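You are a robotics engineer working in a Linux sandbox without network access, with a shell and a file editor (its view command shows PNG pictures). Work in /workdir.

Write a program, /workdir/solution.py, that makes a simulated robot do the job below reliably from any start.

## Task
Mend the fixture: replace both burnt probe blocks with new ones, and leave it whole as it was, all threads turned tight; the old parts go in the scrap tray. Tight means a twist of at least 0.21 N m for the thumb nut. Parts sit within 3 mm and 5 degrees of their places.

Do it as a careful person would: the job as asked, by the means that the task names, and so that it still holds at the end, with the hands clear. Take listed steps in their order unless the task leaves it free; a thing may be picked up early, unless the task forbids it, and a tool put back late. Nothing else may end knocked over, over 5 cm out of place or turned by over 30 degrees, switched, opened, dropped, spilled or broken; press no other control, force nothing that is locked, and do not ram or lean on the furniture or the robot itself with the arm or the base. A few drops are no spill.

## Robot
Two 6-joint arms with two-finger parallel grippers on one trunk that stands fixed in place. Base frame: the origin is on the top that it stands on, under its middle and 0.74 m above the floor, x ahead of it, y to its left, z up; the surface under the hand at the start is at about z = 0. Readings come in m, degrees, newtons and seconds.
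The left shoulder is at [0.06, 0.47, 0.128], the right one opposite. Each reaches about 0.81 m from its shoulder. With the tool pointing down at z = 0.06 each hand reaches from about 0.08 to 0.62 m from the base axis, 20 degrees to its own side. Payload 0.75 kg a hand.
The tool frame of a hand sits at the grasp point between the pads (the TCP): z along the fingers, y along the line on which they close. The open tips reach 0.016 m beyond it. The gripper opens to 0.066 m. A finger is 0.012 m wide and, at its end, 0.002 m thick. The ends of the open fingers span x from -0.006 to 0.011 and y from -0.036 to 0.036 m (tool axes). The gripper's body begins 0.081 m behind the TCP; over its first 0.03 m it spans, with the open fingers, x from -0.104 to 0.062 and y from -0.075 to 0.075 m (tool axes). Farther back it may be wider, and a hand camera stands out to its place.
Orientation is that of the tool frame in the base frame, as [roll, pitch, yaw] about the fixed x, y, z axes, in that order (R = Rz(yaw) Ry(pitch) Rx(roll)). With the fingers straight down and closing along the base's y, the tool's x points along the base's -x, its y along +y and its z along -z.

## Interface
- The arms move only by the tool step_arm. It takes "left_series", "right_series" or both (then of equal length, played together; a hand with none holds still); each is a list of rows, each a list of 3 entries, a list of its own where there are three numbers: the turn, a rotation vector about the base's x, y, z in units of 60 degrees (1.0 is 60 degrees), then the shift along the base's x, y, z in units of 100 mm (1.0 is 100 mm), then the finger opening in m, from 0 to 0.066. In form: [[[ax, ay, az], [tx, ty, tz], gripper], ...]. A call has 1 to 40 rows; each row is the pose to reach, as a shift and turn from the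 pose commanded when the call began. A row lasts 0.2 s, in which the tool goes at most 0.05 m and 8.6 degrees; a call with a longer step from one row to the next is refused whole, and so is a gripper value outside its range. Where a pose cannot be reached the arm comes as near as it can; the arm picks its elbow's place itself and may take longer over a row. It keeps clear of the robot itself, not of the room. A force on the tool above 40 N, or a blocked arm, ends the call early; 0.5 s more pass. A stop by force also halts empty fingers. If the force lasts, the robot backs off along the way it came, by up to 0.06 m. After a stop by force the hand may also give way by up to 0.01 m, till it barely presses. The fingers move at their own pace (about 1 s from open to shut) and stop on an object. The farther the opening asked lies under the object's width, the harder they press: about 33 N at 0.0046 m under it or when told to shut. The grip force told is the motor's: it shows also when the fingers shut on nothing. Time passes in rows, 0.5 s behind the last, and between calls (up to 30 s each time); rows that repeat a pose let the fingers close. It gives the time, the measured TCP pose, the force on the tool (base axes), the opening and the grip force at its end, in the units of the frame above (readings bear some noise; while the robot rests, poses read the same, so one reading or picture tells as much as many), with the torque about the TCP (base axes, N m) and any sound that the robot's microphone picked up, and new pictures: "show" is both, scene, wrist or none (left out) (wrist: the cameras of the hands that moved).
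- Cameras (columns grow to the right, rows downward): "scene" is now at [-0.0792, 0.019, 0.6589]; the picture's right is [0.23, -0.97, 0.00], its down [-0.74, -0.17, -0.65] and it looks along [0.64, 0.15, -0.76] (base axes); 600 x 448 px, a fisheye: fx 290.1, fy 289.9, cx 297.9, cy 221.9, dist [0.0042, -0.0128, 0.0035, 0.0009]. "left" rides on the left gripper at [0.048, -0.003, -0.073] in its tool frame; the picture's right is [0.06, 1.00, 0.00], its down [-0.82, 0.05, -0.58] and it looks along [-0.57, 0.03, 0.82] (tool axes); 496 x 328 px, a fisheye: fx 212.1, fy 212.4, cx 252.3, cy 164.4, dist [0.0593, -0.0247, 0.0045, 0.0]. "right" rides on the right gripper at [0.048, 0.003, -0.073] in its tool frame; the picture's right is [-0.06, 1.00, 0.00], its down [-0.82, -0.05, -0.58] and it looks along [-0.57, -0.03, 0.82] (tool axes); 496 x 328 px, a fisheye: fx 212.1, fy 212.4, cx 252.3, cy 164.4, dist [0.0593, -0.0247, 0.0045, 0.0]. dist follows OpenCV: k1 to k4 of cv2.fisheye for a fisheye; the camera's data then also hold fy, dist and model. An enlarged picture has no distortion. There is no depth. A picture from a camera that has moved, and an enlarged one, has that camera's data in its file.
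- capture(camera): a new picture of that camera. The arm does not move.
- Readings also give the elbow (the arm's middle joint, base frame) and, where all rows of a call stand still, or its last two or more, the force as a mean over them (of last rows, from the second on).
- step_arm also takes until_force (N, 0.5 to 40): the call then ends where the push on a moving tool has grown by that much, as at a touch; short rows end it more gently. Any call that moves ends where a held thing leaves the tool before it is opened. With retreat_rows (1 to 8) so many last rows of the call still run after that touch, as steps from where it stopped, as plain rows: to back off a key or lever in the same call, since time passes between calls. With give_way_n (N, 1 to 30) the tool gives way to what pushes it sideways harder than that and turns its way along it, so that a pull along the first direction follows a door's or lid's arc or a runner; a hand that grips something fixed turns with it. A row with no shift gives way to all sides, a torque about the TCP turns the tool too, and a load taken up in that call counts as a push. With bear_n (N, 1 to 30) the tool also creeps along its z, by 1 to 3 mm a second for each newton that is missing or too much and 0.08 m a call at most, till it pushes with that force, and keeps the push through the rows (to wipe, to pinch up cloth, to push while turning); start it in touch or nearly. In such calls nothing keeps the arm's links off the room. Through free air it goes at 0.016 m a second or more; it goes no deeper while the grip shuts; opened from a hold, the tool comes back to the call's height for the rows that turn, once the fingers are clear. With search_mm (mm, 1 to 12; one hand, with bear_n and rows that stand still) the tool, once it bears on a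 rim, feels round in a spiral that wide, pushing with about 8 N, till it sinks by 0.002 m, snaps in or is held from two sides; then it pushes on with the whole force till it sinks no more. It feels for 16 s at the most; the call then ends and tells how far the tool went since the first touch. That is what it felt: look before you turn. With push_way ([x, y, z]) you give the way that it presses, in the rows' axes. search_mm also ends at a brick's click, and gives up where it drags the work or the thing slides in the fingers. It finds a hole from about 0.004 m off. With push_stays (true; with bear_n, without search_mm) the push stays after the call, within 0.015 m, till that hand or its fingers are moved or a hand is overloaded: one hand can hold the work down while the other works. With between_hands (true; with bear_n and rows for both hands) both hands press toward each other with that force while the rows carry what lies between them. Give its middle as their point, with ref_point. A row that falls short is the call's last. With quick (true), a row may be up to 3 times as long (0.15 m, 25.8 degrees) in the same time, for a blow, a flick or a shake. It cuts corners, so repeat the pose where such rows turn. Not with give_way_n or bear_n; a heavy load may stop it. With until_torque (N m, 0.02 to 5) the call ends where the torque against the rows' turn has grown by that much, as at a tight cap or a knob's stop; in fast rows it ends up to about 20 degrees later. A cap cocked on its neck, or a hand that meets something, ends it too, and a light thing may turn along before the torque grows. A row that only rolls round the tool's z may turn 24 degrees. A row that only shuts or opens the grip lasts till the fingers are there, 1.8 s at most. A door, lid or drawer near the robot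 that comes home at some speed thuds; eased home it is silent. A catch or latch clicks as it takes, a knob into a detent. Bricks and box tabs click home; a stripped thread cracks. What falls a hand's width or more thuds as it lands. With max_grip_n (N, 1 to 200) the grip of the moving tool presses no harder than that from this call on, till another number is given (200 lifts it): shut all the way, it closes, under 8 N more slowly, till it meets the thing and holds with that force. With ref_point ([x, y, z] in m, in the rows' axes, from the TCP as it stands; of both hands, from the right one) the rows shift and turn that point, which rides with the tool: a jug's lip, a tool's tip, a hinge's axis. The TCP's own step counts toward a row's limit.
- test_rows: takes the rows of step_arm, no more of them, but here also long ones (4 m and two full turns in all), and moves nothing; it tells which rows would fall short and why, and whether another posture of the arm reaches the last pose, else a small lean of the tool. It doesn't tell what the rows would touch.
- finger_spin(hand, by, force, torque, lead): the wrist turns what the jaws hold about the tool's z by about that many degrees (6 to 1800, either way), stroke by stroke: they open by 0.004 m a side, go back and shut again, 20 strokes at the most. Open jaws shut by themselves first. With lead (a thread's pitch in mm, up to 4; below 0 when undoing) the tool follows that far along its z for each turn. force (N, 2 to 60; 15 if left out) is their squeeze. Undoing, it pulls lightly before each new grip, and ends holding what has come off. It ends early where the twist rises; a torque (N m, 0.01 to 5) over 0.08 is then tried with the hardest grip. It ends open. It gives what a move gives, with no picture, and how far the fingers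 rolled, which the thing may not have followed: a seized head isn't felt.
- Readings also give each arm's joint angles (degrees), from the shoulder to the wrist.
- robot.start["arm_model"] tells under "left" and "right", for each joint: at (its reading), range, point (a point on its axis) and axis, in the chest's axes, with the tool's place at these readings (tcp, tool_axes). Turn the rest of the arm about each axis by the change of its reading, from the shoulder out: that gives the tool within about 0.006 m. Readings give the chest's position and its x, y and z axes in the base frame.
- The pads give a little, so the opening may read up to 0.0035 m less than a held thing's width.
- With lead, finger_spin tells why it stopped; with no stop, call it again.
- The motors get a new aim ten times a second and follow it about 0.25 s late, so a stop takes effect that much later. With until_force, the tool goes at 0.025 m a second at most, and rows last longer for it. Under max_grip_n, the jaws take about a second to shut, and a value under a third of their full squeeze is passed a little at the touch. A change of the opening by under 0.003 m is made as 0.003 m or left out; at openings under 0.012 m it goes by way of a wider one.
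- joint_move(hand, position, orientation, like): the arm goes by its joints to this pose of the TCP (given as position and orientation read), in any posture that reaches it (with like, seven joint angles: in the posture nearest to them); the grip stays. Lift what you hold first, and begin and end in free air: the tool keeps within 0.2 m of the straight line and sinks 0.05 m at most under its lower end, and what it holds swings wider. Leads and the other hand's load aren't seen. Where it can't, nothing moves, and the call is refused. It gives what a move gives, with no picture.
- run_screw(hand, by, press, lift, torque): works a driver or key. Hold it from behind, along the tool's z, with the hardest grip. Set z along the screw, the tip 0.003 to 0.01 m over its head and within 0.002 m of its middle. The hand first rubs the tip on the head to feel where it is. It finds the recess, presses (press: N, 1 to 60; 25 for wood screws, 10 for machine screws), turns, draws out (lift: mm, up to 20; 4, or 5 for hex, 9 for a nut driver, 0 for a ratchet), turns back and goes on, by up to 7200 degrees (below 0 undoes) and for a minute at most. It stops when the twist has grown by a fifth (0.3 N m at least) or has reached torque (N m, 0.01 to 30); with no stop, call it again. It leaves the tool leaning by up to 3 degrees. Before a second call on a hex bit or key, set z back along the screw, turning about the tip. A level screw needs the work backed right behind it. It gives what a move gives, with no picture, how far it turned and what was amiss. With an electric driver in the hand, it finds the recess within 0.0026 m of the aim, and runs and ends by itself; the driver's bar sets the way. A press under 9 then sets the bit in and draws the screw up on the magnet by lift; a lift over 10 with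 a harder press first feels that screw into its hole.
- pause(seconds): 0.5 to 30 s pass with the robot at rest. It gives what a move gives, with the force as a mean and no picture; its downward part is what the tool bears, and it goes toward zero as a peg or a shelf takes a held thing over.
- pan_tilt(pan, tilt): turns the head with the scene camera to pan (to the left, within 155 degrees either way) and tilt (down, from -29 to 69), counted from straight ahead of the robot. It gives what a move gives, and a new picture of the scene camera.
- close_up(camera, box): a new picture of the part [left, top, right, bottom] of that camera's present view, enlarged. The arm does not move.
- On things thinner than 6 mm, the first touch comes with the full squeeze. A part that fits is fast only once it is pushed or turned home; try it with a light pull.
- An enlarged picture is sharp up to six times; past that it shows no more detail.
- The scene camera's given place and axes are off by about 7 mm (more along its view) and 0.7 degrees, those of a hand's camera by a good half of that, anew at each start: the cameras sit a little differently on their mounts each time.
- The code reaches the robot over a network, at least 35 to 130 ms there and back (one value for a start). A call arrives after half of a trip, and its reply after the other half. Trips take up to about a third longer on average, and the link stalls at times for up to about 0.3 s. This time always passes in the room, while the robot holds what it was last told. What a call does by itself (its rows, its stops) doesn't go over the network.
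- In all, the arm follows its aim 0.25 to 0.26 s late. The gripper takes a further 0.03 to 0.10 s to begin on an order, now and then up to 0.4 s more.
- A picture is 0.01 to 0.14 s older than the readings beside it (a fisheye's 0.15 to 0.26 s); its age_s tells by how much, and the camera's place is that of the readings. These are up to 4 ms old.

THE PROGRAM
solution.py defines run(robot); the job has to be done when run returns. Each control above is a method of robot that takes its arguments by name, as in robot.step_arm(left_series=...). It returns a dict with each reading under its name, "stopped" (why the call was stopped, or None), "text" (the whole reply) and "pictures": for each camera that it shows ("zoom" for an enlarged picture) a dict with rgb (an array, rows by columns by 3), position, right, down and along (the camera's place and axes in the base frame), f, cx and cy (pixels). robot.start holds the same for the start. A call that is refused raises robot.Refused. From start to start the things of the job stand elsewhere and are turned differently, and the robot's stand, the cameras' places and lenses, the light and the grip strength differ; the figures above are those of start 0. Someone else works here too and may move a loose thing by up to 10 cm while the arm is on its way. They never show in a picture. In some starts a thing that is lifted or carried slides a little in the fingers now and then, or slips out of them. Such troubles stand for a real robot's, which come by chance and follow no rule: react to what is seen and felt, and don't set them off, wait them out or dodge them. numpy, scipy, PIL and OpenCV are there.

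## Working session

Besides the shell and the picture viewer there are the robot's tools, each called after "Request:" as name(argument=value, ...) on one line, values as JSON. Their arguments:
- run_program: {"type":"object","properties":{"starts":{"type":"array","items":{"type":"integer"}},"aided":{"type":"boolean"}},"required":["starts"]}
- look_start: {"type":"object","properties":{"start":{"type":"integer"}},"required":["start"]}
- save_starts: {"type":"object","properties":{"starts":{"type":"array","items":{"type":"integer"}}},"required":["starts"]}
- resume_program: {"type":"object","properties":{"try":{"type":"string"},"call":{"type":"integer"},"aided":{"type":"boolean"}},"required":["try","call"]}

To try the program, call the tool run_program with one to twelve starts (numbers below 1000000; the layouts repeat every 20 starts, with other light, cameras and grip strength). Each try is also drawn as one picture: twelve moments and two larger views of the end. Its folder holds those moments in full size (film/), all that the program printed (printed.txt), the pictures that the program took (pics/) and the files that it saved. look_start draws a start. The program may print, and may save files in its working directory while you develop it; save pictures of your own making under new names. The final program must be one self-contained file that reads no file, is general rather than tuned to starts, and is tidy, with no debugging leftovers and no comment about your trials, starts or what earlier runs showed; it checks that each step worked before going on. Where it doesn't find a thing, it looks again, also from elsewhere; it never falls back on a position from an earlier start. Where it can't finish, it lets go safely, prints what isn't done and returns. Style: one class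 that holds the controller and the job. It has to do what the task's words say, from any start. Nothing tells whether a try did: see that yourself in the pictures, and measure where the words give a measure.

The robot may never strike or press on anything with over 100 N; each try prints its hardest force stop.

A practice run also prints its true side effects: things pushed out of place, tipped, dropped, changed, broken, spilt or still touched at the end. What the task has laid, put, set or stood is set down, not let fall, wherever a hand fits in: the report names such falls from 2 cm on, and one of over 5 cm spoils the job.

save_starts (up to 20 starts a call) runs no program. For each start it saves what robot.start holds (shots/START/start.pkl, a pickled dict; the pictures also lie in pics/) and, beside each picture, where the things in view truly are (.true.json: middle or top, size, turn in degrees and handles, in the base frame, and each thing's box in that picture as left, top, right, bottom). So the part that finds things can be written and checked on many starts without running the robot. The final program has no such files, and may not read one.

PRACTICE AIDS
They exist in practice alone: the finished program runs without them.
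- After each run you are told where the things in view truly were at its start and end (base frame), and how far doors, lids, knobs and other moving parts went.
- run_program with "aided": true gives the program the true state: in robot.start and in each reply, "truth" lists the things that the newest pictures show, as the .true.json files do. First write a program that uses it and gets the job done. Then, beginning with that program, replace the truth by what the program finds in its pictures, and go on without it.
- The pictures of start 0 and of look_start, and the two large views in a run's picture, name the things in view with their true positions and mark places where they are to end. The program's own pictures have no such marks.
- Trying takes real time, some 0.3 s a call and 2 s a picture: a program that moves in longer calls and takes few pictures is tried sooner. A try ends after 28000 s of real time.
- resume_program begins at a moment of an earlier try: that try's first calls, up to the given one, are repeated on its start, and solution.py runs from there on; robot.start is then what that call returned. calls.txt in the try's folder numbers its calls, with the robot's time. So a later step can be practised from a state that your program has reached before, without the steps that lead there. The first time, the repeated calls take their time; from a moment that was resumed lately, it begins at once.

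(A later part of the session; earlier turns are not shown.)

```bash
cd /workdir; d=$(ls -d runs/* | tail -1); grep -v '^left_\|^chest\|^head\|elbow' $d/printed.txt | cut -c1-400
```

```text
   [5] fit#1 calibrate_camera share 1.00 d [-0.44 -1.78  1.69 -0.21 -0.04  0.35]
left True [ 47.92  -1.95 -74.3  -27.97 -26.43  83.18]
   [10] fit#2 calibrate_camera share 1.00 d [ 4.44  5.92 -9.41 -0.26 -0.12  0.29]
right True [ 44.26  -2.18 -64.71 -26.63 -28.42  89.88]
   [13] fit#3 find_fixture share 0.83 d [-6.35 -1.29  4.79 -0.06 -0.16 -0.68]
True [232.91  -3.92   0.     0.     0.     0.57] [ 0.7  -0.   -4.13  0.06  0.16  0.  ]
   [15] fit#4 sight_fixture share 0.92 d [-23.86  12.36   8.13   3.25   5.7   -4.38]
   [17] fit#5 sight_fixture share 0.91 d [ 2.94 -2.2  -0.78 -0.19  0.04 -0.28]
   [19] fit#6 sight_fixture share 0.93 d [ 2.16 -0.31 -0.35 -0.04 -0.09 -0.04]
True [ 2.73  0.54 -0.31 -6.55  0.11 -0.9 ] [10.09 -0.69  1.3 ] [-0.09 -0.26 -0.02  0.03  0.01 -0.  ]
   [25] t=36.8 settle right n=4 ok=True miss [ 0.39 -0.29 -0.92 -0.14  0.12  0.11]
   [26] fit#7 sight_fixture share 0.94 d [-0.59  0.02  0.19  0.02  0.01  0.07]
   [29] t=48.1 settle right n=3 ok=True miss [ 0.15  0.14  0.41  0.21 -0.    0.09]
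   [30] fit#8 sight_fixture share 0.93 d [-0.2   0.09  0.09  0.07  0.08  0.05]
at [ 0.17  0.16  0.4   0.15 -0.08  0.04]
   [33] t=58.7 settle right n=3 ok=True miss [-0.2  -0.37 -0.6  -0.05  0.13 -0.07]
   [34] STOPPED finger_spin the grip shut on nothing
   [34] finger_spin: fingers rolled: -310.0 | strokes: 3 | stopped: the grip shut on nothing
time_s: 116.2
right_position: [0.2197, -0.0661, 0.0876]
right_orientation: [-179.0, 6.4, -23.6]
right_wrist_force: [-0.2, -0.3, 2.1]
right_wrist_torque: [0.01, 0.08, 0.11]
right_grip_width: 0.0391
right_finger_force: 17.9
right_joint angles: [65.5, 18.3, 0.0, 92.9, 6.8, 68.1, -93.4]
fingers rolled: -310.0
strokes: 3
stopped: the grip shut on nothing
   [35] fit#9 sight_fixture share 0.93 d [-0.2   0.04  0.72 -0.14 -0.52  0.03]
at [-2.06  6.32 -3.99  0.89  0.14 71.66]
   [36] STOPPED finger_spin the jaws are shut, and hold nothing
   [36] finger_spin: fingers rolled: 0.0 | strokes: 0 | stopped: the jaws are shut, and hold nothing
time_s: 118.6
right_position: [0.22, -0.0663, 0.0876]
right_orientation: [-178.8, 6.3, -22.4]
right_wrist_force: [0.5, 1.4, 2.6]
right_mean force: [1.06, 1.59, 2.85]
right_wrist_torque: [-0.11, 0.13, 0.18]
right_grip_width: 0.039
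right_finger_force: 20.5
right_joint angles: [65.5, 18.3, 0.0, 92.9, 6.7, 68.0, -94.5]
fingers rolled: 0.0
strokes: 0
stopped: the jaws are shut, and hold nothing
   [37] fit#10 sight_fixture share 0.95 d [ 0.05  0.08 -0.07  0.05 -0.21  0.04]
at [-1.52  6.13 -3.83  0.95  0.24 72.81]
   [38] STOPPED finger_spin the jaws are shut, and hold nothing
   [38] finger_spin: fingers rolled: 0.0 | strokes: 0 | stopped: the jaws are shut, and hold nothing
time_s: 121.0
right_position: [0.2204, -0.0664, 0.0875]
right_orientation: [-178.7, 6.3, -21.3]
right_wrist_force: [0.4, 0.2, 1.6]
right_mean force: [0.66, 1.18, 1.91]
right_wrist_torque: [-0.01, 0.1, 0.16]
right_grip_width: 0.0386
right_finger_force: 19.6
right_joint angles: [65.4, 18.3, 0.0, 92.9, 6.8, 68.0, -95.7]
fingers rolled: 0.0
strokes: 0
stopped: the jaws are shut, and hold nothing
   [39] fit#11 sight_fixture share 0.94 d [ 0.06 -0.01 -0.15  0.02 -0.03 -0.  ]
at [-1.14  6.03 -3.79  0.96  0.31 73.91]
   [40] STOPPED finger_spin the jaws are shut, and hold nothing
   [40] finger_spin: fingers rolled: 0.0 | strokes: 0 | stopped: the jaws are shut, and hold nothing
time_s: 123.4
right_position: [0.2207, -0.0665, 0.0876]
right_orientation: [-178.7, 6.4, -20.4]
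right_wrist_force: [0.7, 1.9, 2.9]
right_mean force: [0.32, 0.5, 1.56]
right_wrist_torque: [-0.03, 0.14, 0.2]
right_grip_width: 0.0384
right_finger_force: 19.5
right_joint angles: [65.3, 18.3, 0.0, 92.8, 7.0, 68.1, -96.8]
fingers rolled: 0.0
strokes: 0
stopped: the jaws are shut, and hold nothing
   [41] fit#12 sight_fixture share 0.91 d [ 0.05 -0.14  0.04 -0.06 -0.02  0.  ]
at [-0.81  5.92 -3.84  1.07  0.45 74.79]
```

```bash
cd /workdir && cat dev/a_geom.py
```

```text
"""Mend the probe fixture: take it apart, swap the burnt probe blocks, and build it up again.

The arms are soft and their readings are off by some degrees, so every fine move is measured with
the hand's camera: edge models of the fingers, the fixture and the parts are fitted to its pictures.
Poses are 4 x 4 matrices, lengths are in metres.
"""
import cv2
import numpy as np
from numpy.linalg import inv, norm
from scipy.ndimage import gaussian_filter1d, uniform_filter1d
from scipy.optimize import least_squares
from scipy.spatial.transform import Rotation


# ---------------------------------------------------------------------------------------- geometry

def pose(position=(0, 0, 0), axes=None):
    T = np.eye(4)
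    T[:3, 3] = position
    if axes is not None:
        T[:3, :3] = axes
    return T


def shift(x=0.0, y=0.0, z=0.0):
    return pose((x, y, z))


def spin(degrees):
    """A turn about z."""
    return twist([0, 0, 0, 0, 0, np.radians(degrees)])


def twist(v):
    return pose(v[:3], cv2.Rodrigues(np.array(v[3:], float))[0])


def untwist(T):
    return np.r_[T[:3, 3], Rotation.from_matrix(T[:3, :3]).as_rotvec()]


def gap(A, B):
    """The shift and the turn, in base axes, that take pose B to pose A."""
    return np.r_[A[:3, 3] - B[:3, 3], Rotation.from_matrix(A[:3, :3] @ B[:3, :3].T).as_rotvec()]


def moved(T, v):
    return pose(T[:3, 3] + v[:3], twist(v)[:3, :3] @ T[:3, :3])


def at_height(T, z):
    return pose((T[0, 3], T[1, 3], z), T[:3, :3])


def apply(T, points):
    return np.asarray(points) @ T[:3, :3].T + T[:3, 3]


def heading(T):
    return np.degrees(np.arctan2(T[1, 0], T[0, 0]))


def lean(T):
    """Degrees between the z axis and the vertical."""
    return np.degrees(np.arccos(min(1.0, abs(T[2, 2]))))


def wrap(degrees, period=360):
    return (degrees + period / 2) % period - period / 2


def grid(*axes):
    return np.stack(np.meshgrid(*axes, indexing="ij"), -1).reshape(-1, len(axes))


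def span(limit, step):
    n = int(round(limit / step))
    return np.arange(-n, n + 1) * step


def twists(vectors):
    T = np.tile(np.eye(4), (len(vectors), 1, 1))
    T[:, :3, 3] = vectors[:, :3]
    T[:, :3, :3] = Rotation.from_rotvec(vectors[:, 3:]).as_matrix()
    return T


def spread(mm, degrees):
    """Six standard deviations of a pose, from one or three in millimetres and in degrees."""
    return np.r_[np.ones(3) * mm / 1000, np.radians(np.ones(3) * degrees)]


# ------------------------------------------------------------------------------------------ shapes

def rect(size_x, size_y, x=0.0, y=0.0):
    return np.array([[-1, -1], [1, -1], [1, 1], [-1, 1]]) * [size_x / 2, size_y / 2] + [x, y]


def ring(diameter, x=0.0, y=0.0, corners=16):
    a = (np.arange(corners) + 0.5) * 2 * np.pi / corners
    return np.c_[np.cos(a), np.sin(a)] * diameter / 2 + [x, y]


def prism(outline, z0, z1, hue, holes=(), foot=True, upper=None):
    """A convex solid. One without a hue only hides things; without foot its lower edges aren't used."""
    n = len(outline)
    i = np.arange(n)
    j = (i + 1) % n
    low = np.c_[outline, np.full(n, z0)]
    high = np.c_[outline if upper is None else upper, np.full(n, z1)]
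    normals = np.cross(low[j] - low, high - low)
    normals /= norm(normals, axis=1)[:, None]
    planes = np.r_[np.c_[normals, -(normals * low).sum(1)], [[0, 0, 1, -z1], [0, 0, -1, z0]]]
    edges = [np.c_[high, high[j], i, np.full(n, n)], np.c_[low, high, i, (i - 1) % n]]
    if foot:
        edges.append(np.c_[low, low[j], i, np.full(n, n + 1)])
    return dict(hue=hue, planes=planes, edges=np.concatenate(edges), height=z1 - z0,
                middle=(low + high).mean(0) / 2, top=high.mean(0),
                holes=[np.c_[h, np.full(len(h), z1)] for h in holes])


def placed(solids, T):
    """The solids, moved by T."""
    back = inv(T)
    return [dict(s, planes=s["planes"] @ back, middle=apply(T, s["middle"]), top=apply(T, s["top"]),
                 edges=np.c_[apply(T, s["edges"][:, :3]), apply(T, s["edges"][:, 3:6]), s["edges"][:, 6:]],
                 holes=[apply(T, h) for h in s["holes"]]) for s in solids]


def unseen(solids):
    return [dict(s, hue=None) for s in solids]


def finger_tips(opening, length=0.024, margin=0.0):
    """The tapering ends of both fingers, in the tool frame."""
    solids = []
    for side in (-1, 1):
        cuts = []
        for back in (length, 0.0):
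            x0, x1 = -0.0013 - 0.357 * back - margin, 0.0087 + 0.196 * back + margin
            y0, y1 = -0.00015 + 0.099 * back - margin, 0.00146 + 0.45 * back + margin
            cuts.append(rect(x1 - x0, y1 - y0, (x0 + x1) / 2, side * (opening + y0 + y1) / 2))
        solids.append(prism(cuts[0], TIP - length, TIP + margin, "dark", foot=False, upper=cuts[1]))
    return solids


def gripper(opening):
    """What the gripper hides from its own camera."""
    knuckles = [prism(rect(0.03, 0.07, 0.017, side * (opening / 2 + 0.041)), -0.055, -0.032, None)
                for side in (-1, 1)]
    return unseen(finger_tips(opening, 0.065, 0.0004)) + knuckles


TIP = 0.016                       # the finger tips lie this far beyond the TCP
DOWN = np.diag([-1.0, 1, -1, 1])  # a tool that points down
STUDS = (-0.07, 0.07)             # along the fixture
POCKETS = (-0.034, 0.0, 0.034)

BASE = [prism(rect(0.11, 0.2), 0.0, 0.0295, "pale")]
WINDOWS = [ring(0.023, 0, y) for y in POCKETS]
STUD_HOLES = [ring(0.009, 0, y, 8) for y in STUDS]


def block_shape(hue):
    return [prism(rect(0.036, 0.024), 0, 0.018, hue), prism(rect(0.018, 0.011), 0.018, 0.038, None)]


# Each part has its origin under its middle and is gripped across its x.
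# seat: its height in the fixture; hold: the height of the finger tips on it.
KINDS = {
    "nut": dict(solids=[prism(ring(0.031, corners=12), 0, 0.016, "gold", [ring(0.0088, corners=8)], foot=False)],
                hue="gold", size=(0.03, 0.03, 0.016), period=30, seat=0.067, hold=0.005, opening=0.046),
    "nest plate": dict(solids=[prism(rect(0.054, 0.176), 0, 0.010, "blue", WINDOWS + STUD_HOLES)],
                       hue="blue", size=(0.054, 0.176, 0.010), period=180, seat=0.057, hold=0.003, opening=0.066),
    "guide plate": dict(solids=[prism(rect(0.05, 0.176), 0, 0.008, "gold", WINDOWS + STUD_HOLES)],
                        hue="gold", size=(0.05, 0.176, 0.008), period=180, seat=0.049, hold=0.002, opening=0.066),
    "block": dict(solids=block_shape("pale"),
                  hue="pale", size=(0.036, 0.024, 0.018), period=180, seat=0.030, hold=0.009, opening=0.05),
    "burnt block": dict(solids=block_shape("dark"),
                        hue="dark", size=(0.036, 0.024, 0.018), period=180, seat=0.030, hold=0.009, opening=0.05),
}


# ---------------------------------------------------------------------------------------- pictures

def camera_pose(picture):
    u, _, v = np.linalg.svd(np.array([picture["right"], picture["down"], picture["along"]]).T)
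    return pose(picture["position"], u @ v)


def project(picture, points):
    """Pixels of points that are given in the camera's frame."""
    x, y, z = np.moveaxis(np.asarray(points, float), -1, 0)
    if "dist" in picture:
        r = np.hypot(x, y) + 1e-12
        angle = np.arctan2(r, z)
        scale = angle * np.polyval(np.r_[picture["dist"][::-1], 1], angle ** 2) / r
    else:
        scale = 1 / np.maximum(z, 1e-4)
    return np.stack([picture["cx"] + picture["f"] * scale * x,
                     picture["cy"] + picture.get("fy", picture["f"]) * scale * y], -1)


def ramp(x, zero, one):
    return np.clip((x - zero) / (one - zero), 0, 1)


def hue_map(rgb, hue):
    """How well each pixel suits a hue, from 0 to 1."""
    rgb = np.asarray(rgb, np.float32)
    r, g, b = np.moveaxis(np.log(rgb + 8), -1, 0)
    if hue == "blue":
        return ramp(b - g, 0.12, 0.3) * ramp(b - r, 0.3, 0.5)
    if hue == "gold":
        return ramp(g - b, 0.25, 0.45) * ramp(r - g, -0.25, -0.08)
    if hue == "green":
        return ramp(g - r, 0.15, 0.3) * ramp(b - g, 0.08, -0.05)
    if hue == "red":
        return ramp(r - g, 0.55, 0.8) * ramp(g - b, 0.6, 0.4)
    if hue == "pale":
        return ramp(abs(r - g), 0.3, 0.18) * ramp(abs(b - g), 0.4, 0.27) * ramp(rgb.mean(-1), 45, 70)
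    return ramp(rgb.mean(-1), 115, 90) * ramp(g - r, 0.33, 0.2) * ramp(b - r, 0.5, 0.35)


def pixels(image, uv):
    uv = uv.astype(np.float32)
    return cv2.remap(image, uv[..., 0], uv[..., 1], cv2.INTER_LINEAR)


def hidden(points, eye, solids):
    """Which points have a solid between them and the eye."""
    out = np.zeros(len(points), bool)
    for solid in solids:
        planes = solid["planes"]
        a = points @ planes[:, :3].T + planes[:, 3]
        b = planes[:, :3] @ eye + planes[:, 3]
        t = a / np.where(abs(a - b) < 1e-12, 1e-12, a - b)
        enter = np.where((a > 0) & (b <= 0), t, 0).max(1)
        leave = np.where((a <= 0) & (b > 0), t, 1).min(1)
        out |= ~((a > 0) & (b > 0)).any(1) & (enter < leave)
    return out


def edge_points(solid, eye, step):
    """Rows of point, tangent, inward direction and a flag that marks the outline."""
    edges = solid["edges"]
    facing = solid["planes"] @ np.r_[eye, 1]
    one, other = facing[edges[:, 6].astype(int)], facing[edges[:, 7].astype(int)]
    outline = (one > 0) != (other > 0)
    broad = one * solid["height"] > 0.002 * norm(eye - solid["middle"])
    crease = (edges[:, 7] == len(facing) - 2) & (other > 0) & broad
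    lines = [np.c_[edges[which, :6], np.tile(np.r_[inner, flag], (which.sum(), 1))]
             for which, inner, flag in ((outline, solid["middle"], 1), (crease, solid["top"], 0))]
    if facing[-2] > 0:
        lines += [np.c_[h, np.roll(h, -1, 0), 3 * h - 2 * h.mean(0), np.zeros(len(h))] for h in solid["holes"]]
    lines = np.concatenate(lines)
    way = lines[:, 3:6] - lines[:, :3]
    length = norm(way, axis=1)
    n = np.maximum(1, np.round(length / step)).astype(int)
    k = np.repeat(np.arange(len(lines)), n)
    points = lines[k, :3] + way[k] * ((np.arange(len(k)) - (np.cumsum(n) - n)[k] + 0.5) / n[k])[:, None]
    inward = lines[k, 6:9] - points
    return np.c_[points, way[k] / length[k, None], inward / norm(inward, axis=1)[:, None], lines[k, 9]]


def visible_edges(view, solids, T, step):
    """The edge points of solids at pose T that a view shows, with their pixels and outward normals."""
    M = inv(view["camera"]) @ T
    eye = inv(M)[:3, 3]
    rows, hues = [], []
    for solid in solids:
        if solid["hue"]:
            e = edge_points(solid, eye, step)
            toward = eye - e[:, :3]
            near = e[:, :3] + 0.0008 * toward / norm(toward, axis=1)[:, None] + 0.0003 * e[:, 6:9]
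            covered = hidden(near, eye, [s for s in solids if s is not solid])
            e = e[~covered & ~hidden(apply(T, near), view["camera"][:3, 3], view["screens"])]
            rows.append(e)
            hues += [solid["hue"]] * len(e)
    e, hues = np.concatenate(rows), np.array(hues)
    local = apply(M, e[:, :3])
    uv = project(view, local)
    along = project(view, apply(M, e[:, :3] + 1e-4 * e[:, 3:6])) - uv
    inward = project(view, apply(M, e[:, :3] + 1e-4 * e[:, 6:9])) - uv
    normal = along[:, ::-1] * [-1, 1] / (norm(along, axis=1)[:, None] + 1e-12)
    normal *= np.where((inward * normal).sum(1) > 0, -1, 1)[:, None]
    shown = (local[:, 2] > 0.01) & (uv > 4).all(1) & (uv < np.array(view["rgb"].shape[1::-1]) - 5).all(1)
    return e[shown, :3], uv[shown], normal[shown], e[shown, 9] > 0, hues[shown]


def seek_edges(view, uv, normal, outline, hues, reach):
    """Search along the normals for edges with the right hue inside; gives offsets and scores."""
    s = span(reach + 5, 0.5)
    line = uv[:, None] + s[None, :, None] * normal[:, None]
    along = (normal[:, ::-1] * [-1, 1])[:, None]
    image = view["rgb"].astype(np.float32)
    profile = sum(pixels(image, line + k * along) for k in (-1, 0, 1)) / 3
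    slope = 2 * norm(gaussian_filter1d(profile, 1.2, axis=1, order=1), axis=2)
    suits = np.zeros(slope.shape)
    for hue in set(hues):
        suits[hues == hue] = hue_map(profile[hues == hue], hue)
    suits = uniform_filter1d(suits, 5, axis=1)
    inside = np.roll(suits, 5, 1)
    fall = np.maximum(inside - np.roll(suits, -5, 1), 0)
    gate = np.where(outline[:, None], np.maximum(fall, 0.15 * inside), (inside + fall) / 2)
    peak = (slope >= np.roll(slope, 1, 1)) & (slope > np.roll(slope, -1, 1)) & (slope > 4) & (abs(s) <= reach)
    score = peak * gate * slope / (slope + 12)
    i = np.arange(len(uv))
    j = np.clip((score * np.exp(-0.5 * (s / reach) ** 2)).argmax(1), 1, len(s) - 2)
    before, at, after = slope[i, j - 1], slope[i, j], slope[i, j + 1]
    return s[j] + 0.25 * np.clip((before - after) / np.minimum(before - 2 * at + after, -1e-6), -2, 2), score[i, j]


def outline_scores(view, solids, T, candidates, blur=3.0):
    """For candidate poses near T: how well the outline parts the solids' hue from its surroundings."""
    points, _, normal, outline, hues = visible_edges(view, solids, T, 0.004)
    score = np.zeros(len(candidates))
    M = inv(view["camera"]) @ candidates
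    for hue in set(hues[outline]):
        k = outline & (hues == hue)
        uv = project(view, points[k] @ M[:, :3, :3].transpose(0, 2, 1) + M[:, None, :3, 3])
        suits = cv2.GaussianBlur(hue_map(view["rgb"], hue).astype(np.float32), (0, 0), blur)
        score += (pixels(suits, uv - 1.5 * blur * normal[k]) - pixels(suits, uv + 1.5 * blur * normal[k])).sum(1)
    return score / max(outline.sum(), 10)


def fit(sights, prior, sigma, start=None, reach=12, step=0.003):
    """Fit one pose to the edges in sights, a list of (view, solids).

    Gives the pose, the share of edge points that agree with it, and what the pictures tell of it
    (an information matrix in its own axes).
    """
    T = prior if start is None else start
    stiffness = np.diag(sigma ** -2.0)
    for r in [reach * 0.55 ** k for k in range(8) if reach * 0.55 ** k > 2.6] + [2.5, 2.5]:
        found, scores = [], []
        for view, solids in sights:
            points, uv, normal, outline, hues = visible_edges(view, solids, T, step)
            if len(points):
                offset, score = seek_edges(view, uv, normal, outline, hues, r)
                found.append((view, inv(view["camera"]), points, normal, (uv * normal).sum(1) + offset))
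                scores.append(score)
        if sum(map(len, scores)) < 12:
            return T, 0.0, np.zeros((6, 6))
        scores = np.concatenate(scores)

        def misses(at):
            return np.concatenate([(project(v, apply(back @ at, p)) * n).sum(1) - o for v, back, p, n, o in found])

        for scale in (r / 1.5, r / 2.5, r / 4):
            e = misses(T)
            J = np.stack([(misses(T @ twist(d)) - e) / 1e-5 for d in np.eye(6) * 1e-5], 1)
            weight = scores / (1 + (e / scale) ** 2) ** 2 / (2 * max(scale, 0.6)) ** 2
            information = J.T @ (J * weight[:, None])
            pull = J.T @ (weight * e) + stiffness @ untwist(inv(prior) @ T)
            T = T @ twist(-np.linalg.solve(information + stiffness, pull))
    return T, float(np.mean((abs(misses(T)) < 1.3) & (scores > 0.08))), information


def plan_view(view, z):
    """The picture, laid onto the level z and sampled on MAP."""
    local = apply(inv(view["camera"]), np.dstack([MAP, np.full(MAP.shape[:2], z)]))
    return pixels(view["rgb"], np.where(local[..., 2:] > 0.01, project(view, local), -9))


CELL = 0.002
MAP = np.stack(np.meshgrid(np.arange(-0.1, 0.7, CELL), np.arange(-0.6, 0.6, CELL), indexing="ij"), -1)


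def patches(view, hue, z, least, most):
    """Poses (x across, y along) of the patches of a hue on level z whose area lies between two bounds."""
    mask = (hue_map(plan_view(view, z), hue) > 0.5).astype(np.uint8)
    out = []
    for contour in cv2.findContours(mask, cv2.RETR_EXTERNAL, cv2.CHAIN_APPROX_SIMPLE)[0]:
        (column, row), (wide, high), angle = cv2.minAreaRect(contour)
        if least < (wide + 1) * (high + 1) * CELL ** 2 < most:
            x, y = MAP[0, 0] + np.array([row, column]) * CELL
            out.append(shift(x, y) @ spin(wrap((0 if wide > high else 90) - angle, 180)))
    return out


def mark(mask, T, outline):
    """Fill an outline, given in the frame T, into a mask on MAP."""
    corners = (apply(T, np.c_[outline, np.zeros(len(outline))])[:, :2] - MAP[0, 0]) / CELL
    return cv2.fillPoly(mask, [np.round(corners[:, ::-1]).astype(np.int32)], 1)
```

```bash
cd /workdir && cat dev/b_robot.py && cat dev/hooks.py && cat dev/build.py && cat dev/x1.py && cat dev/mont.py
```

```text
# ----------------------------------------------------------------------------------------- the job

JOINTS = [0, 1, 3, 4, 5, 6]       # those of the seven readings that move
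SIDE = {"left": 1, "right": -1}
WIDE = [98, 0, 398, 300]          # the part of a hand camera's view that holds the work
TRAVEL = 0.13                     # height of the TCP between places


class FixtureRepair:
    """The controller of both arms, and the job."""

    def __init__(self, robot):
        self.robot = robot
        self.state = robot.start
        self.lens = {name: p for name, p in robot.start["pictures"].items()}
        self.hands = {}
        for hand in SIDE:
            model = robot.start["arm_model"][hand]
            chest = np.array(robot.start["chest position"])
            axes = np.array(model["axis"])[JOINTS]
            u, _, v = np.linalg.svd(np.array(model["tool_axes"]).T)
            self.hands[hand] = dict(
                axes=axes / norm(axes, axis=1)[:, None], points=np.array(model["point"])[JOINTS] + chest,
                zero=np.radians(model["at"])[JOINTS], limits=np.radians(model["range"])[JOINTS],
                home=pose(model["tcp"] + chest, u @ v),
                mount=inv(self.reading(hand)) @ camera_pose(self.lens[hand]),
                errors=np.zeros(9), sightings=[], local=np.eye(4), rest=self.reading(hand),
                opening=0.066, part=None, grasp=None)
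        self.head = np.eye(4)
        self.fixture = None
        self.parts = []

    # -- readings and kinematics

    def call(self, control, **arguments):
        reply = getattr(self.robot, control)(**arguments)
        if "left_position" in reply:
            self.state = reply
        return reply

    def reading(self, hand):
        axes = Rotation.from_euler("xyz", self.state[hand + "_orientation"], degrees=True).as_matrix()
        return pose(self.state[hand + "_position"], axes)

    def joints(self, hand):
        return np.radians(self.state[hand + "_joint angles"])[JOINTS]

    def width(self, hand):
        return self.state[hand + "_grip_width"]

    def chain(self, hand, q):
        """The tool's pose and its Jacobian at these joint angles."""
        arm = self.hands[hand]
        T, axes, points = np.eye(4), [], []
        for axis, point, angle in zip(arm["axes"], arm["points"], q - arm["zero"]):
            axes.append(T[:3, :3] @ axis)
            points.append(apply(T, point))
            turn = cv2.Rodrigues(axis * angle)[0]
            T = T @ pose(point - turn @ point, turn)
        T = T @ arm["home"]
        return T, np.c_[np.cross(axes, T[:3, 3] - points), axes].T

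    def corrected(self, hand, q, reading, errors):
        """Where the tool truly is, given six joint offsets and three of the arm's foot."""
        return pose(errors[6:]) @ self.chain(hand, q + errors[:6])[0] @ inv(self.chain(hand, q)[0]) @ reading

    def tool(self, hand):
        arm = self.hands[hand]
        return arm["local"] @ self.corrected(hand, self.joints(hand), self.reading(hand), arm["errors"])

    def solve(self, hand, target):
        """The joint readings that bring the tool to the target, and how far it stays short."""
        arm = self.hands[hand]
        goal = pose(-arm["errors"][6:]) @ inv(arm["local"]) @ target
        x, y = goal[:2, 3] - arm["points"][0, :2]
        azimuth = np.degrees(np.arctan2(y, x))
        roll = wrap(heading(goal @ DOWN) - azimuth) * SIDE[hand]
        q = np.radians([-SIDE[hand] * azimuth, 10, 90, 0, 80, roll])
        for _ in range(30):
            T, J = self.chain(hand, q + arm["errors"][:6])
            miss = gap(goal, T)
            if norm(miss) < 1e-5:
                break
            q = q + np.clip(np.linalg.solve(J.T @ J + 1e-5 * np.eye(6), J.T @ miss), -0.3, 0.3)
            q = np.clip(q, np.maximum(arm["limits"][:, 0], [-9, -9, 0.35, -9, -9, -9]), arm["limits"][:, 1])
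        return q, norm(miss)

    def radius(self, hand, T):
        return norm(T[:2, 3] - self.hands[hand]["points"][0, :2])

    def nearer(self, T):
        return min(SIDE, key=lambda hand: self.radius(hand, T) + 0.002 * SIDE[hand])

    # -- motion

    def play(self, hand, steps, **options):
        """Run rows of shifts and turns; rest follows where the tool would be without friction."""
        arm = self.hands[hand]
        rows = [[(v[3:] / np.radians(60)).tolist(), (v[:3] * 10).tolist(), arm["opening"]] for v in steps]
        reply = self.call("step_arm", **{hand + "_series": rows}, **options)
        arm["rest"] = self.reading(hand) if reply["stopped"] else moved(arm["rest"], steps[-1])
        return reply

    def way_to(self, hand, target):
        """The shift and turn that the command needs for the tool to reach the target."""
        q, _ = self.solve(hand, target)
        goal = self.chain(hand, q)[0] @ inv(self.chain(hand, self.joints(hand))[0]) @ self.reading(hand)
        return gap(goal, self.hands[hand]["rest"])

    def move(self, hand, target, pace=0.03):
        """Go straight to the target; friction leaves the tool some millimetres off."""
        now = self.tool(hand)
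        q_from, q_to = self.joints(hand), self.solve(hand, target)[0]
        turn = SIDE[hand] * np.degrees((q_to[5] - q_from[5]) - (q_to[0] - q_from[0]))
        if abs(turn) > 150:
            halfway = pose((now[:3, 3] + target[:3, 3]) / 2) @ spin(heading(now @ DOWN) + turn / 2) @ DOWN
            self.move(hand, halfway, pace)
        way = self.way_to(hand, target)
        n = int(np.ceil(max(norm(way[:3]) / pace, np.degrees(norm(way[3:])) / 7, 1)))
        share = np.cumsum(np.r_[0.4, np.ones(n - 1), 0.6])
        share = share / share[-1]
        for first in range(0, len(share), 40):
            done = share[first - 1] if first else 0
            if self.play(hand, np.outer(share[first:first + 40] - done, way))["stopped"]:
                return False
        return True

    def shake(self, hand, way, pace=0.004, strength=1.0):
        """A short move with a fading dither in all joints, which frees them of their friction."""
        load = np.interp(self.radius(hand, self.reading(hand)), [0.3, 0.55], [0.55, 1.0])
        flip = -SIDE[hand]
        wave = self.chain(hand, self.joints(hand))[1] @ np.radians([0.25, load, -0.65, -0.4, 0.4, 0.3])
        n = int(np.clip(np.ceil(norm(way[:3]) / pace), 1, 24))
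        sizes = np.r_[np.full(n, 2.0), np.linspace(2.2, 0.4, 12), 0] * strength
        share = np.minimum(np.arange(1, len(sizes) + 1) / n, 1)
        signs = (-1) ** np.arange(len(sizes))
        reply = self.play(hand, np.outer(share, way) + np.outer(sizes * signs, wave))
        return not reply["stopped"]

    def settle(self, hand, target, across=0.001, height=0.002, tries=4, pace=0.004):
        """Bring the tool to a nearby target in free air, to within the given bounds."""
        arm = self.hands[hand]
        for attempt in range(tries):
            way = self.way_to(hand, target)
            if attempt and norm(way[:3]) < 0.002:
                way = 0.7 * way
            if not self.shake(hand, way, pace):
                return False
            arm["rest"] = self.reading(hand)
            miss = gap(target, self.tool(hand))
            if norm(miss[:2]) < across and abs(miss[2]) < height and norm(miss[3:]) < np.radians(0.6):
                return True
        return norm(miss[:2]) < 3 * across and abs(miss[2]) < 2 * height

    def grip(self, hand, opening):
        self.hands[hand]["opening"] = opening
        for _ in range(3):
            before = self.width(hand)
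            self.play(hand, np.zeros((1, 6)))
            if abs(self.width(hand) - opening) < 0.0015 or abs(self.width(hand) - before) < 0.0005:
                break
            if opening == 0 and self.state[hand + "_finger_force"] > 15:
                break

    def rise(self, hand, z=TRAVEL):
        for _ in range(3):
            now = self.tool(hand)
            if now[2, 3] > z - 0.004:
                break
            self.play(hand, np.outer(np.linspace(0, 1, 7)[1:], [0, 0, min(z - now[2, 3] + 0.004, 0.2), 0, 0, 0]))

    def go(self, hand, target):
        """Travel to a pose in free air, by way of a safe height."""
        self.rise(hand)
        if norm(gap(target, self.tool(hand))[:2]) > 0.02 and target[2, 3] < TRAVEL - 0.005:
            self.move(hand, at_height(target, TRAVEL))
        self.move(hand, target)

    def park(self, hand):
        spot = shift(0.24, 0.44 * SIDE[hand], 0.24) @ DOWN
        if norm(gap(spot, self.tool(hand))[:3]) > 0.03:
            self.rise(hand, 0.15)
            self.move(hand, spot, 0.04)

    # -- seeing

    def hand_view(self, hand, box=WIDE):
        arm = self.hands[hand]
        picture = self.call("close_up", camera=hand, box=box)["pictures"]["zoom"]
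        tool = self.tool(hand)
        return dict(picture, camera=tool @ arm["mount"], screens=placed(gripper(self.width(hand)), tool))

    def scene_view(self, around=None, radius=0.0):
        """The whole view of the scene camera, or an enlarged part round a point."""
        if around is None:
            picture = self.lens["scene"] = self.call("capture", camera="scene")["pictures"]["scene"]
        else:
            lens = self.lens["scene"]
            box = self.box_round(lens, self.head @ camera_pose(lens), around, radius)
            picture = self.call("close_up", camera="scene", box=box)["pictures"]["zoom"]
        return dict(picture, camera=self.head @ camera_pose(picture), screens=[])

    @staticmethod
    def box_round(lens, camera, point, radius):
        local = apply(inv(camera), point)
        size = np.array(lens["rgb"].shape[1::-1])
        half = np.clip(lens["f"] * radius / norm(local), 40, 150)
        middle = np.clip(project(lens, local), half, size - half)
        return [int(v) for v in np.r_[middle - half, middle + half]]

    def calibrate_camera(self, hand):
        """Find where the hand's camera sits, from the outlines of the fingers at two openings."""
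        arm = self.hands[hand]
        sights = []
        for opening, box in ((0.03, [168, 70, 338, 240]), (0.066, [138, 40, 368, 270])):
            self.grip(hand, opening)
            picture = self.call("close_up", camera=hand, box=box)["pictures"]["zoom"]
            sights.append((dict(picture, camera=arm["mount"], screens=[]), finger_tips(self.width(hand))))
        steps = span(0.013, 0.001)
        candidates = twists(grid(steps, steps, steps, [0], [0], [0]))
        scores = sum(outline_scores(view, tips, np.eye(4), candidates) for view, tips in sights)
        T, share, _ = fit(sights, np.eye(4), spread(6, 0.25), candidates[scores.argmax()], 10, 0.001)
        if share > 0.7:
            arm["mount"] = inv(T) @ arm["mount"]
        return share > 0.7

    def fixture_shape(self):
        """The base with the parts that are on it, in the fixture's frame."""
        solids = list(BASE)
        for part in self.parts:
            if part["fitted"]:
                own = part["solids"] if "block" not in part["kind"] else unseen(part["solids"])
                solids += placed(own, part["place"])
        return solids

    def sight_fixture(self, hand, view=None):
        """Measure the true pose of the hand against the fixture, and improve the arm's model by it."""
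        arm = self.hands[hand]
        view = view or self.hand_view(hand)
        tool, solids = self.tool(hand), self.fixture_shape()
        if arm["part"]:
            view = dict(view, screens=view["screens"] + placed(arm["part"]["solids"], tool @ arm["grasp"]))
        share = 0
        if len(arm["sightings"]) > 1:
            T, share, information = fit([(view, solids)], self.fixture, spread(2, 0.6))
        if share < 0.6:
            turns = twists(np.radians(grid([0], [0], [0], span(16, 2), span(16, 2), span(9, 3))))
            candidates = view["camera"] @ turns @ inv(view["camera"]) @ self.fixture
            best = candidates[outline_scores(view, solids, self.fixture, candidates, 4).argmax()]
            T, share, information = fit([(view, solids)], self.fixture, spread(15, 6), best, 24)
        if share < 0.6:
            return False
        true = self.fixture @ inv(T) @ tool
        covariance = inv(information + np.diag(spread(20, 8) ** -2.0)) + np.diag(spread(0.3, 0.12) ** 2)
        arm["sightings"].append((self.joints(hand), self.reading(hand), true, np.linalg.cholesky(inv(covariance)).T))
        self.refit_arm(hand)
        arm["local"] = true @ inv(self.corrected(hand, self.joints(hand), self.reading(hand), arm["errors"]))
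        return True

    def refit_arm(self, hand):
        arm = self.hands[hand]
        sigma = np.r_[np.radians([2, 1, 1, 6, 2.5, 4]), 0.006, 0.006, 0.003]
        sightings = arm["sightings"][:3] + arm["sightings"][3:][-7:]

        def misses(errors):
            return np.concatenate([errors / sigma] + [
                weight @ untwist(inv(self.fixture) @ true @ inv(self.corrected(hand, q, reading, errors)) @ self.fixture)
                for q, reading, true, weight in sightings])

        arm["errors"] = least_squares(misses, arm["errors"], x_scale=sigma, loss="soft_l1", max_nfev=8).x

    def find_fixture(self):
        """Find the fixture with the scene camera, and correct that camera's pose by it."""
        solids = self.fixture_shape()
        for pan, tilt in ((0, 58), (20, 50), (-20, 50), (0, 40)):
            self.call("pan_tilt", pan=pan, tilt=tilt)
            view = self.scene_view()
            nearby = twists(grid(span(0.02, 0.004), span(0.02, 0.004), [0], [0], [0], np.radians(span(6, 3))))
            guesses = []
            for T in patches(view, "blue", 0.067, 0.004, 0.02):
                scores = outline_scores(view, solids, T, T @ nearby, 1.0)
                guesses.append((scores.max(), T @ nearby[scores.argmax()]))
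            for _, guess in sorted(guesses, key=lambda g: -g[0])[:2]:
                view = self.scene_view(apply(guess, (0, 0, 0.04)), 0.14)
                T, share, _ = fit([(view, solids)], guess, spread([20, 20, 8], [0.7, 0.7, 10]), reach=24)
                if share > 0.65:
                    ray = T[:3, 3] - view["camera"][:3, 3]
                    self.fixture = at_height(pose(T[:3, 3] - 0.3 * ray * T[2, 3] / ray[2]), 0) @ spin(heading(T))
                    self.head = self.fixture @ inv(T)
                    return True
        return False

    def calibrate_arm(self, hand):
        """Look at the fixture from a few poses."""
        side = SIDE[hand]
        for x, y, z, turn in ((0, 0.11, 0.19, -90), (-0.03, 0.13, 0.14, -60), (0, 0.07, 0.135, -90)):
            self.move(hand, self.fixture @ shift(x, side * y, z) @ spin(side * turn) @ DOWN)
            self.sight_fixture(hand)
        return len(self.hands[hand]["sightings"]) > 1

    def add_part(self, kind, y, fitted=True):
        part = dict(KINDS[kind], kind=kind, place=shift(0, y, KINDS[kind]["seat"]), fitted=fitted, pose=None)
        self.parts.append(part)
        return part

    def grasp_pose(self, hand, part, T, prefer=None):
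        """The tool's pose for gripping a part that lies at T."""
        x, y = T[:2, 3] - self.hands[hand]["points"][0, :2]
        prefer = np.degrees(np.arctan2(y, x)) if prefer is None else prefer
        turn = prefer + wrap(heading(T) + 90 - prefer, part["period"])
        centre = 0 if part["kind"] == "nut" else 0.0037
        return pose(apply(T, (0, 0, part["hold"] + TIP))) @ spin(turn) @ shift(centre) @ DOWN


# ---- dev hooks
import pickle, time, os
np.set_printoptions(precision=2, suppress=True, linewidth=170)
LOG = []
def show(T):
    v = untwist(T) if np.ndim(T) == 2 else T
    return np.round(np.r_[v[:3] * 1000, np.degrees(v[3:])], 2)
_fit = fit
NCALL = [0, 0]
def fit(sights, prior, sigma, start=None, reach=12, step=0.003):
    T, share, info = _fit(sights, prior, sigma, start, reach, step)
    NCALL[1] += 1
    import sys
    who = sys._getframe(1).f_code.co_name
    print(f'   [{NCALL[0]}] fit#{NCALL[1]} {who} share {share:.2f} d', show(inv(prior) @ T))
    os.makedirs('fits', exist_ok=True)
    for k, (view, solids) in enumerate(sights):
        im = cv2.resize(view['rgb'], None, fx=1.5, fy=1.5, interpolation=cv2.INTER_CUBIC)
        P, uv, n, o, hues = visible_edges(view, solids, T, step)
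        if len(P):
            d, sc = seek_edges(view, uv, n, o, hues, 2.5)
            for p, dd, s in zip(uv, d, sc):
                col = (0, 255, 0) if abs(dd) < .6 and s > .08 else (255, 255, 0) if abs(dd) < 1.3 and s > .08 else (255, 0, 0)
                cv2.circle(im, tuple(int(v) for v in np.round(((p + .5) * 1.5 - .5) * 16)), 16, col, -1, cv2.LINE_AA, 4)
        cv2.imwrite(f'fits/{NCALL[1]:03d}_{k}.jpg', im[..., ::-1])
    pickle.dump((sights, prior, sigma, start, reach, step), open(f'fits/{NCALL[1]:03d}.pkl', 'wb'))
    return T, share, info
_call = FixtureRepair.call
def call(self, control, **k):
    r = _call(self, control, **k)
    NCALL[0] += 1
    LOG.append((control, k, {a: b for a, b in r.items() if a != 'pictures'}))
    if r.get('stopped'): print(f'   [{NCALL[0]}] STOPPED', control, r['stopped'])
    std = ('left_', 'right_', 'chest', 'head pan', 'time_s', 'left joints', 'right joints')
    extra = [l for l in r['text'].split('\n') if not l.startswith(std) and 'times; it has' not in l]
    if extra and control != 'capture': print(f'   [{NCALL[0]}] {control}:', ' | '.join(extra)[:400])
    return r
FixtureRepair.call = call
_shake = FixtureRepair.shake
def _wrap_settle(f):
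    def g(self, hand, target, *a, **k):
        n0 = NCALL[0]
        ok = f(self, hand, target, *a, **k)
        print(f'   [{NCALL[0]}] t={self.state["time_s"]} settle {hand} n={NCALL[0]-n0} ok={ok} miss', show(gap(self.tool(hand), target)))
        return ok
    return g
FixtureRepair.settle = _wrap_settle(FixtureRepair.settle)
def dump(job):
    pickle.dump(LOG, open('log.pkl', 'wb'))
    pickle.dump({k: v for k, v in job.__dict__.items() if k != 'robot'}, open('job.pkl', 'wb'))
def restore(robot, path):
    job = FixtureRepair.__new__(FixtureRepair)
    job.__dict__.update(pickle.load(open('/workdir/runs/' + path, 'rb')))
    job.robot = robot
    for p in job.parts: p.update(KINDS[p['kind']])
    return job
import sys
s=open('/workdir/dev/a_geom.py').read()+open('/workdir/dev/b_robot.py').read()
if len(sys.argv)>1:
    s+=open('/workdir/dev/hooks.py').read()+'\n'+open('/workdir/dev/'+sys.argv[1]).read()
open('/workdir/solution.py','w').write(s)
compile(s,'solution.py','exec')
def run(robot):
    j=FixtureRepair(robot)
    try:
        nuts=[j.add_part('nut',y) for y in STUDS]; nest=j.add_part('nest plate',0); guide=j.add_part('guide plate',0)
        for h in SIDE:
            j.park(h); m=j.hands[h]['mount']; print(h,j.calibrate_camera(h),show(j.hands[h]['mount']))
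        print(j.find_fixture(),show(j.fixture),show(j.head))
        h='right'
        print(j.calibrate_arm(h),np.degrees(j.hands[h]['errors'][:6]),j.hands[h]['errors'][6:]*1000,show(j.hands[h]['local']))
        nut=nuts[0]; G=j.grasp_pose(h,nut,j.fixture@nut['place'],90)
        j.grip(h,.046)
        j.move(h,shift(z=.025)@G); j.settle(h,shift(z=.018)@G); j.sight_fixture(h)
        j.settle(h,G,.0005,.001); j.sight_fixture(h); print('at',show(gap(j.tool(h),G)))
        j.settle(h,G,.0005,.001)
        for i in range(4):
            r=j.call('finger_spin',hand=h,by=-720,lead=-1.25,force=20,torque=1.0)
            print(r['text']); j.hands[h]['rest']=j.reading(h)
            j.sight_fixture(h); print('at',show(gap(j.tool(h),G)))
            if j.width(h)<.033: break
    finally: dump(j)
import sys, numpy as np
from PIL import Image, ImageDraw
def mont(files,out,cols=3,w=600):
    ims=[Image.open(f).convert('RGB') for f in files]
    ims=[im.resize((w,int(im.height*w/im.width)),Image.LANCZOS) for im in ims]
    rows=[ims[i:i+cols] for i in range(0,len(ims),cols)]
    H=sum(max(i.height for i in r) for r in rows)
    M=Image.new('RGB',(w*min(cols,len(ims)),H)); y=0;k=0
    for r in rows:
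        for j,im in enumerate(r):
            M.paste(im,(j*w,y)); ImageDraw.Draw(M).text((j*w+3,y+3),files[k].split('/')[-1],fill=(255,255,0));k+=1
        y+=max(i.height for i in r)
    M.save(out)
if __name__=='__main__':
    mont(sys.argv[4:],sys.argv[1],int(sys.argv[2]),int(sys.argv[3]))
```

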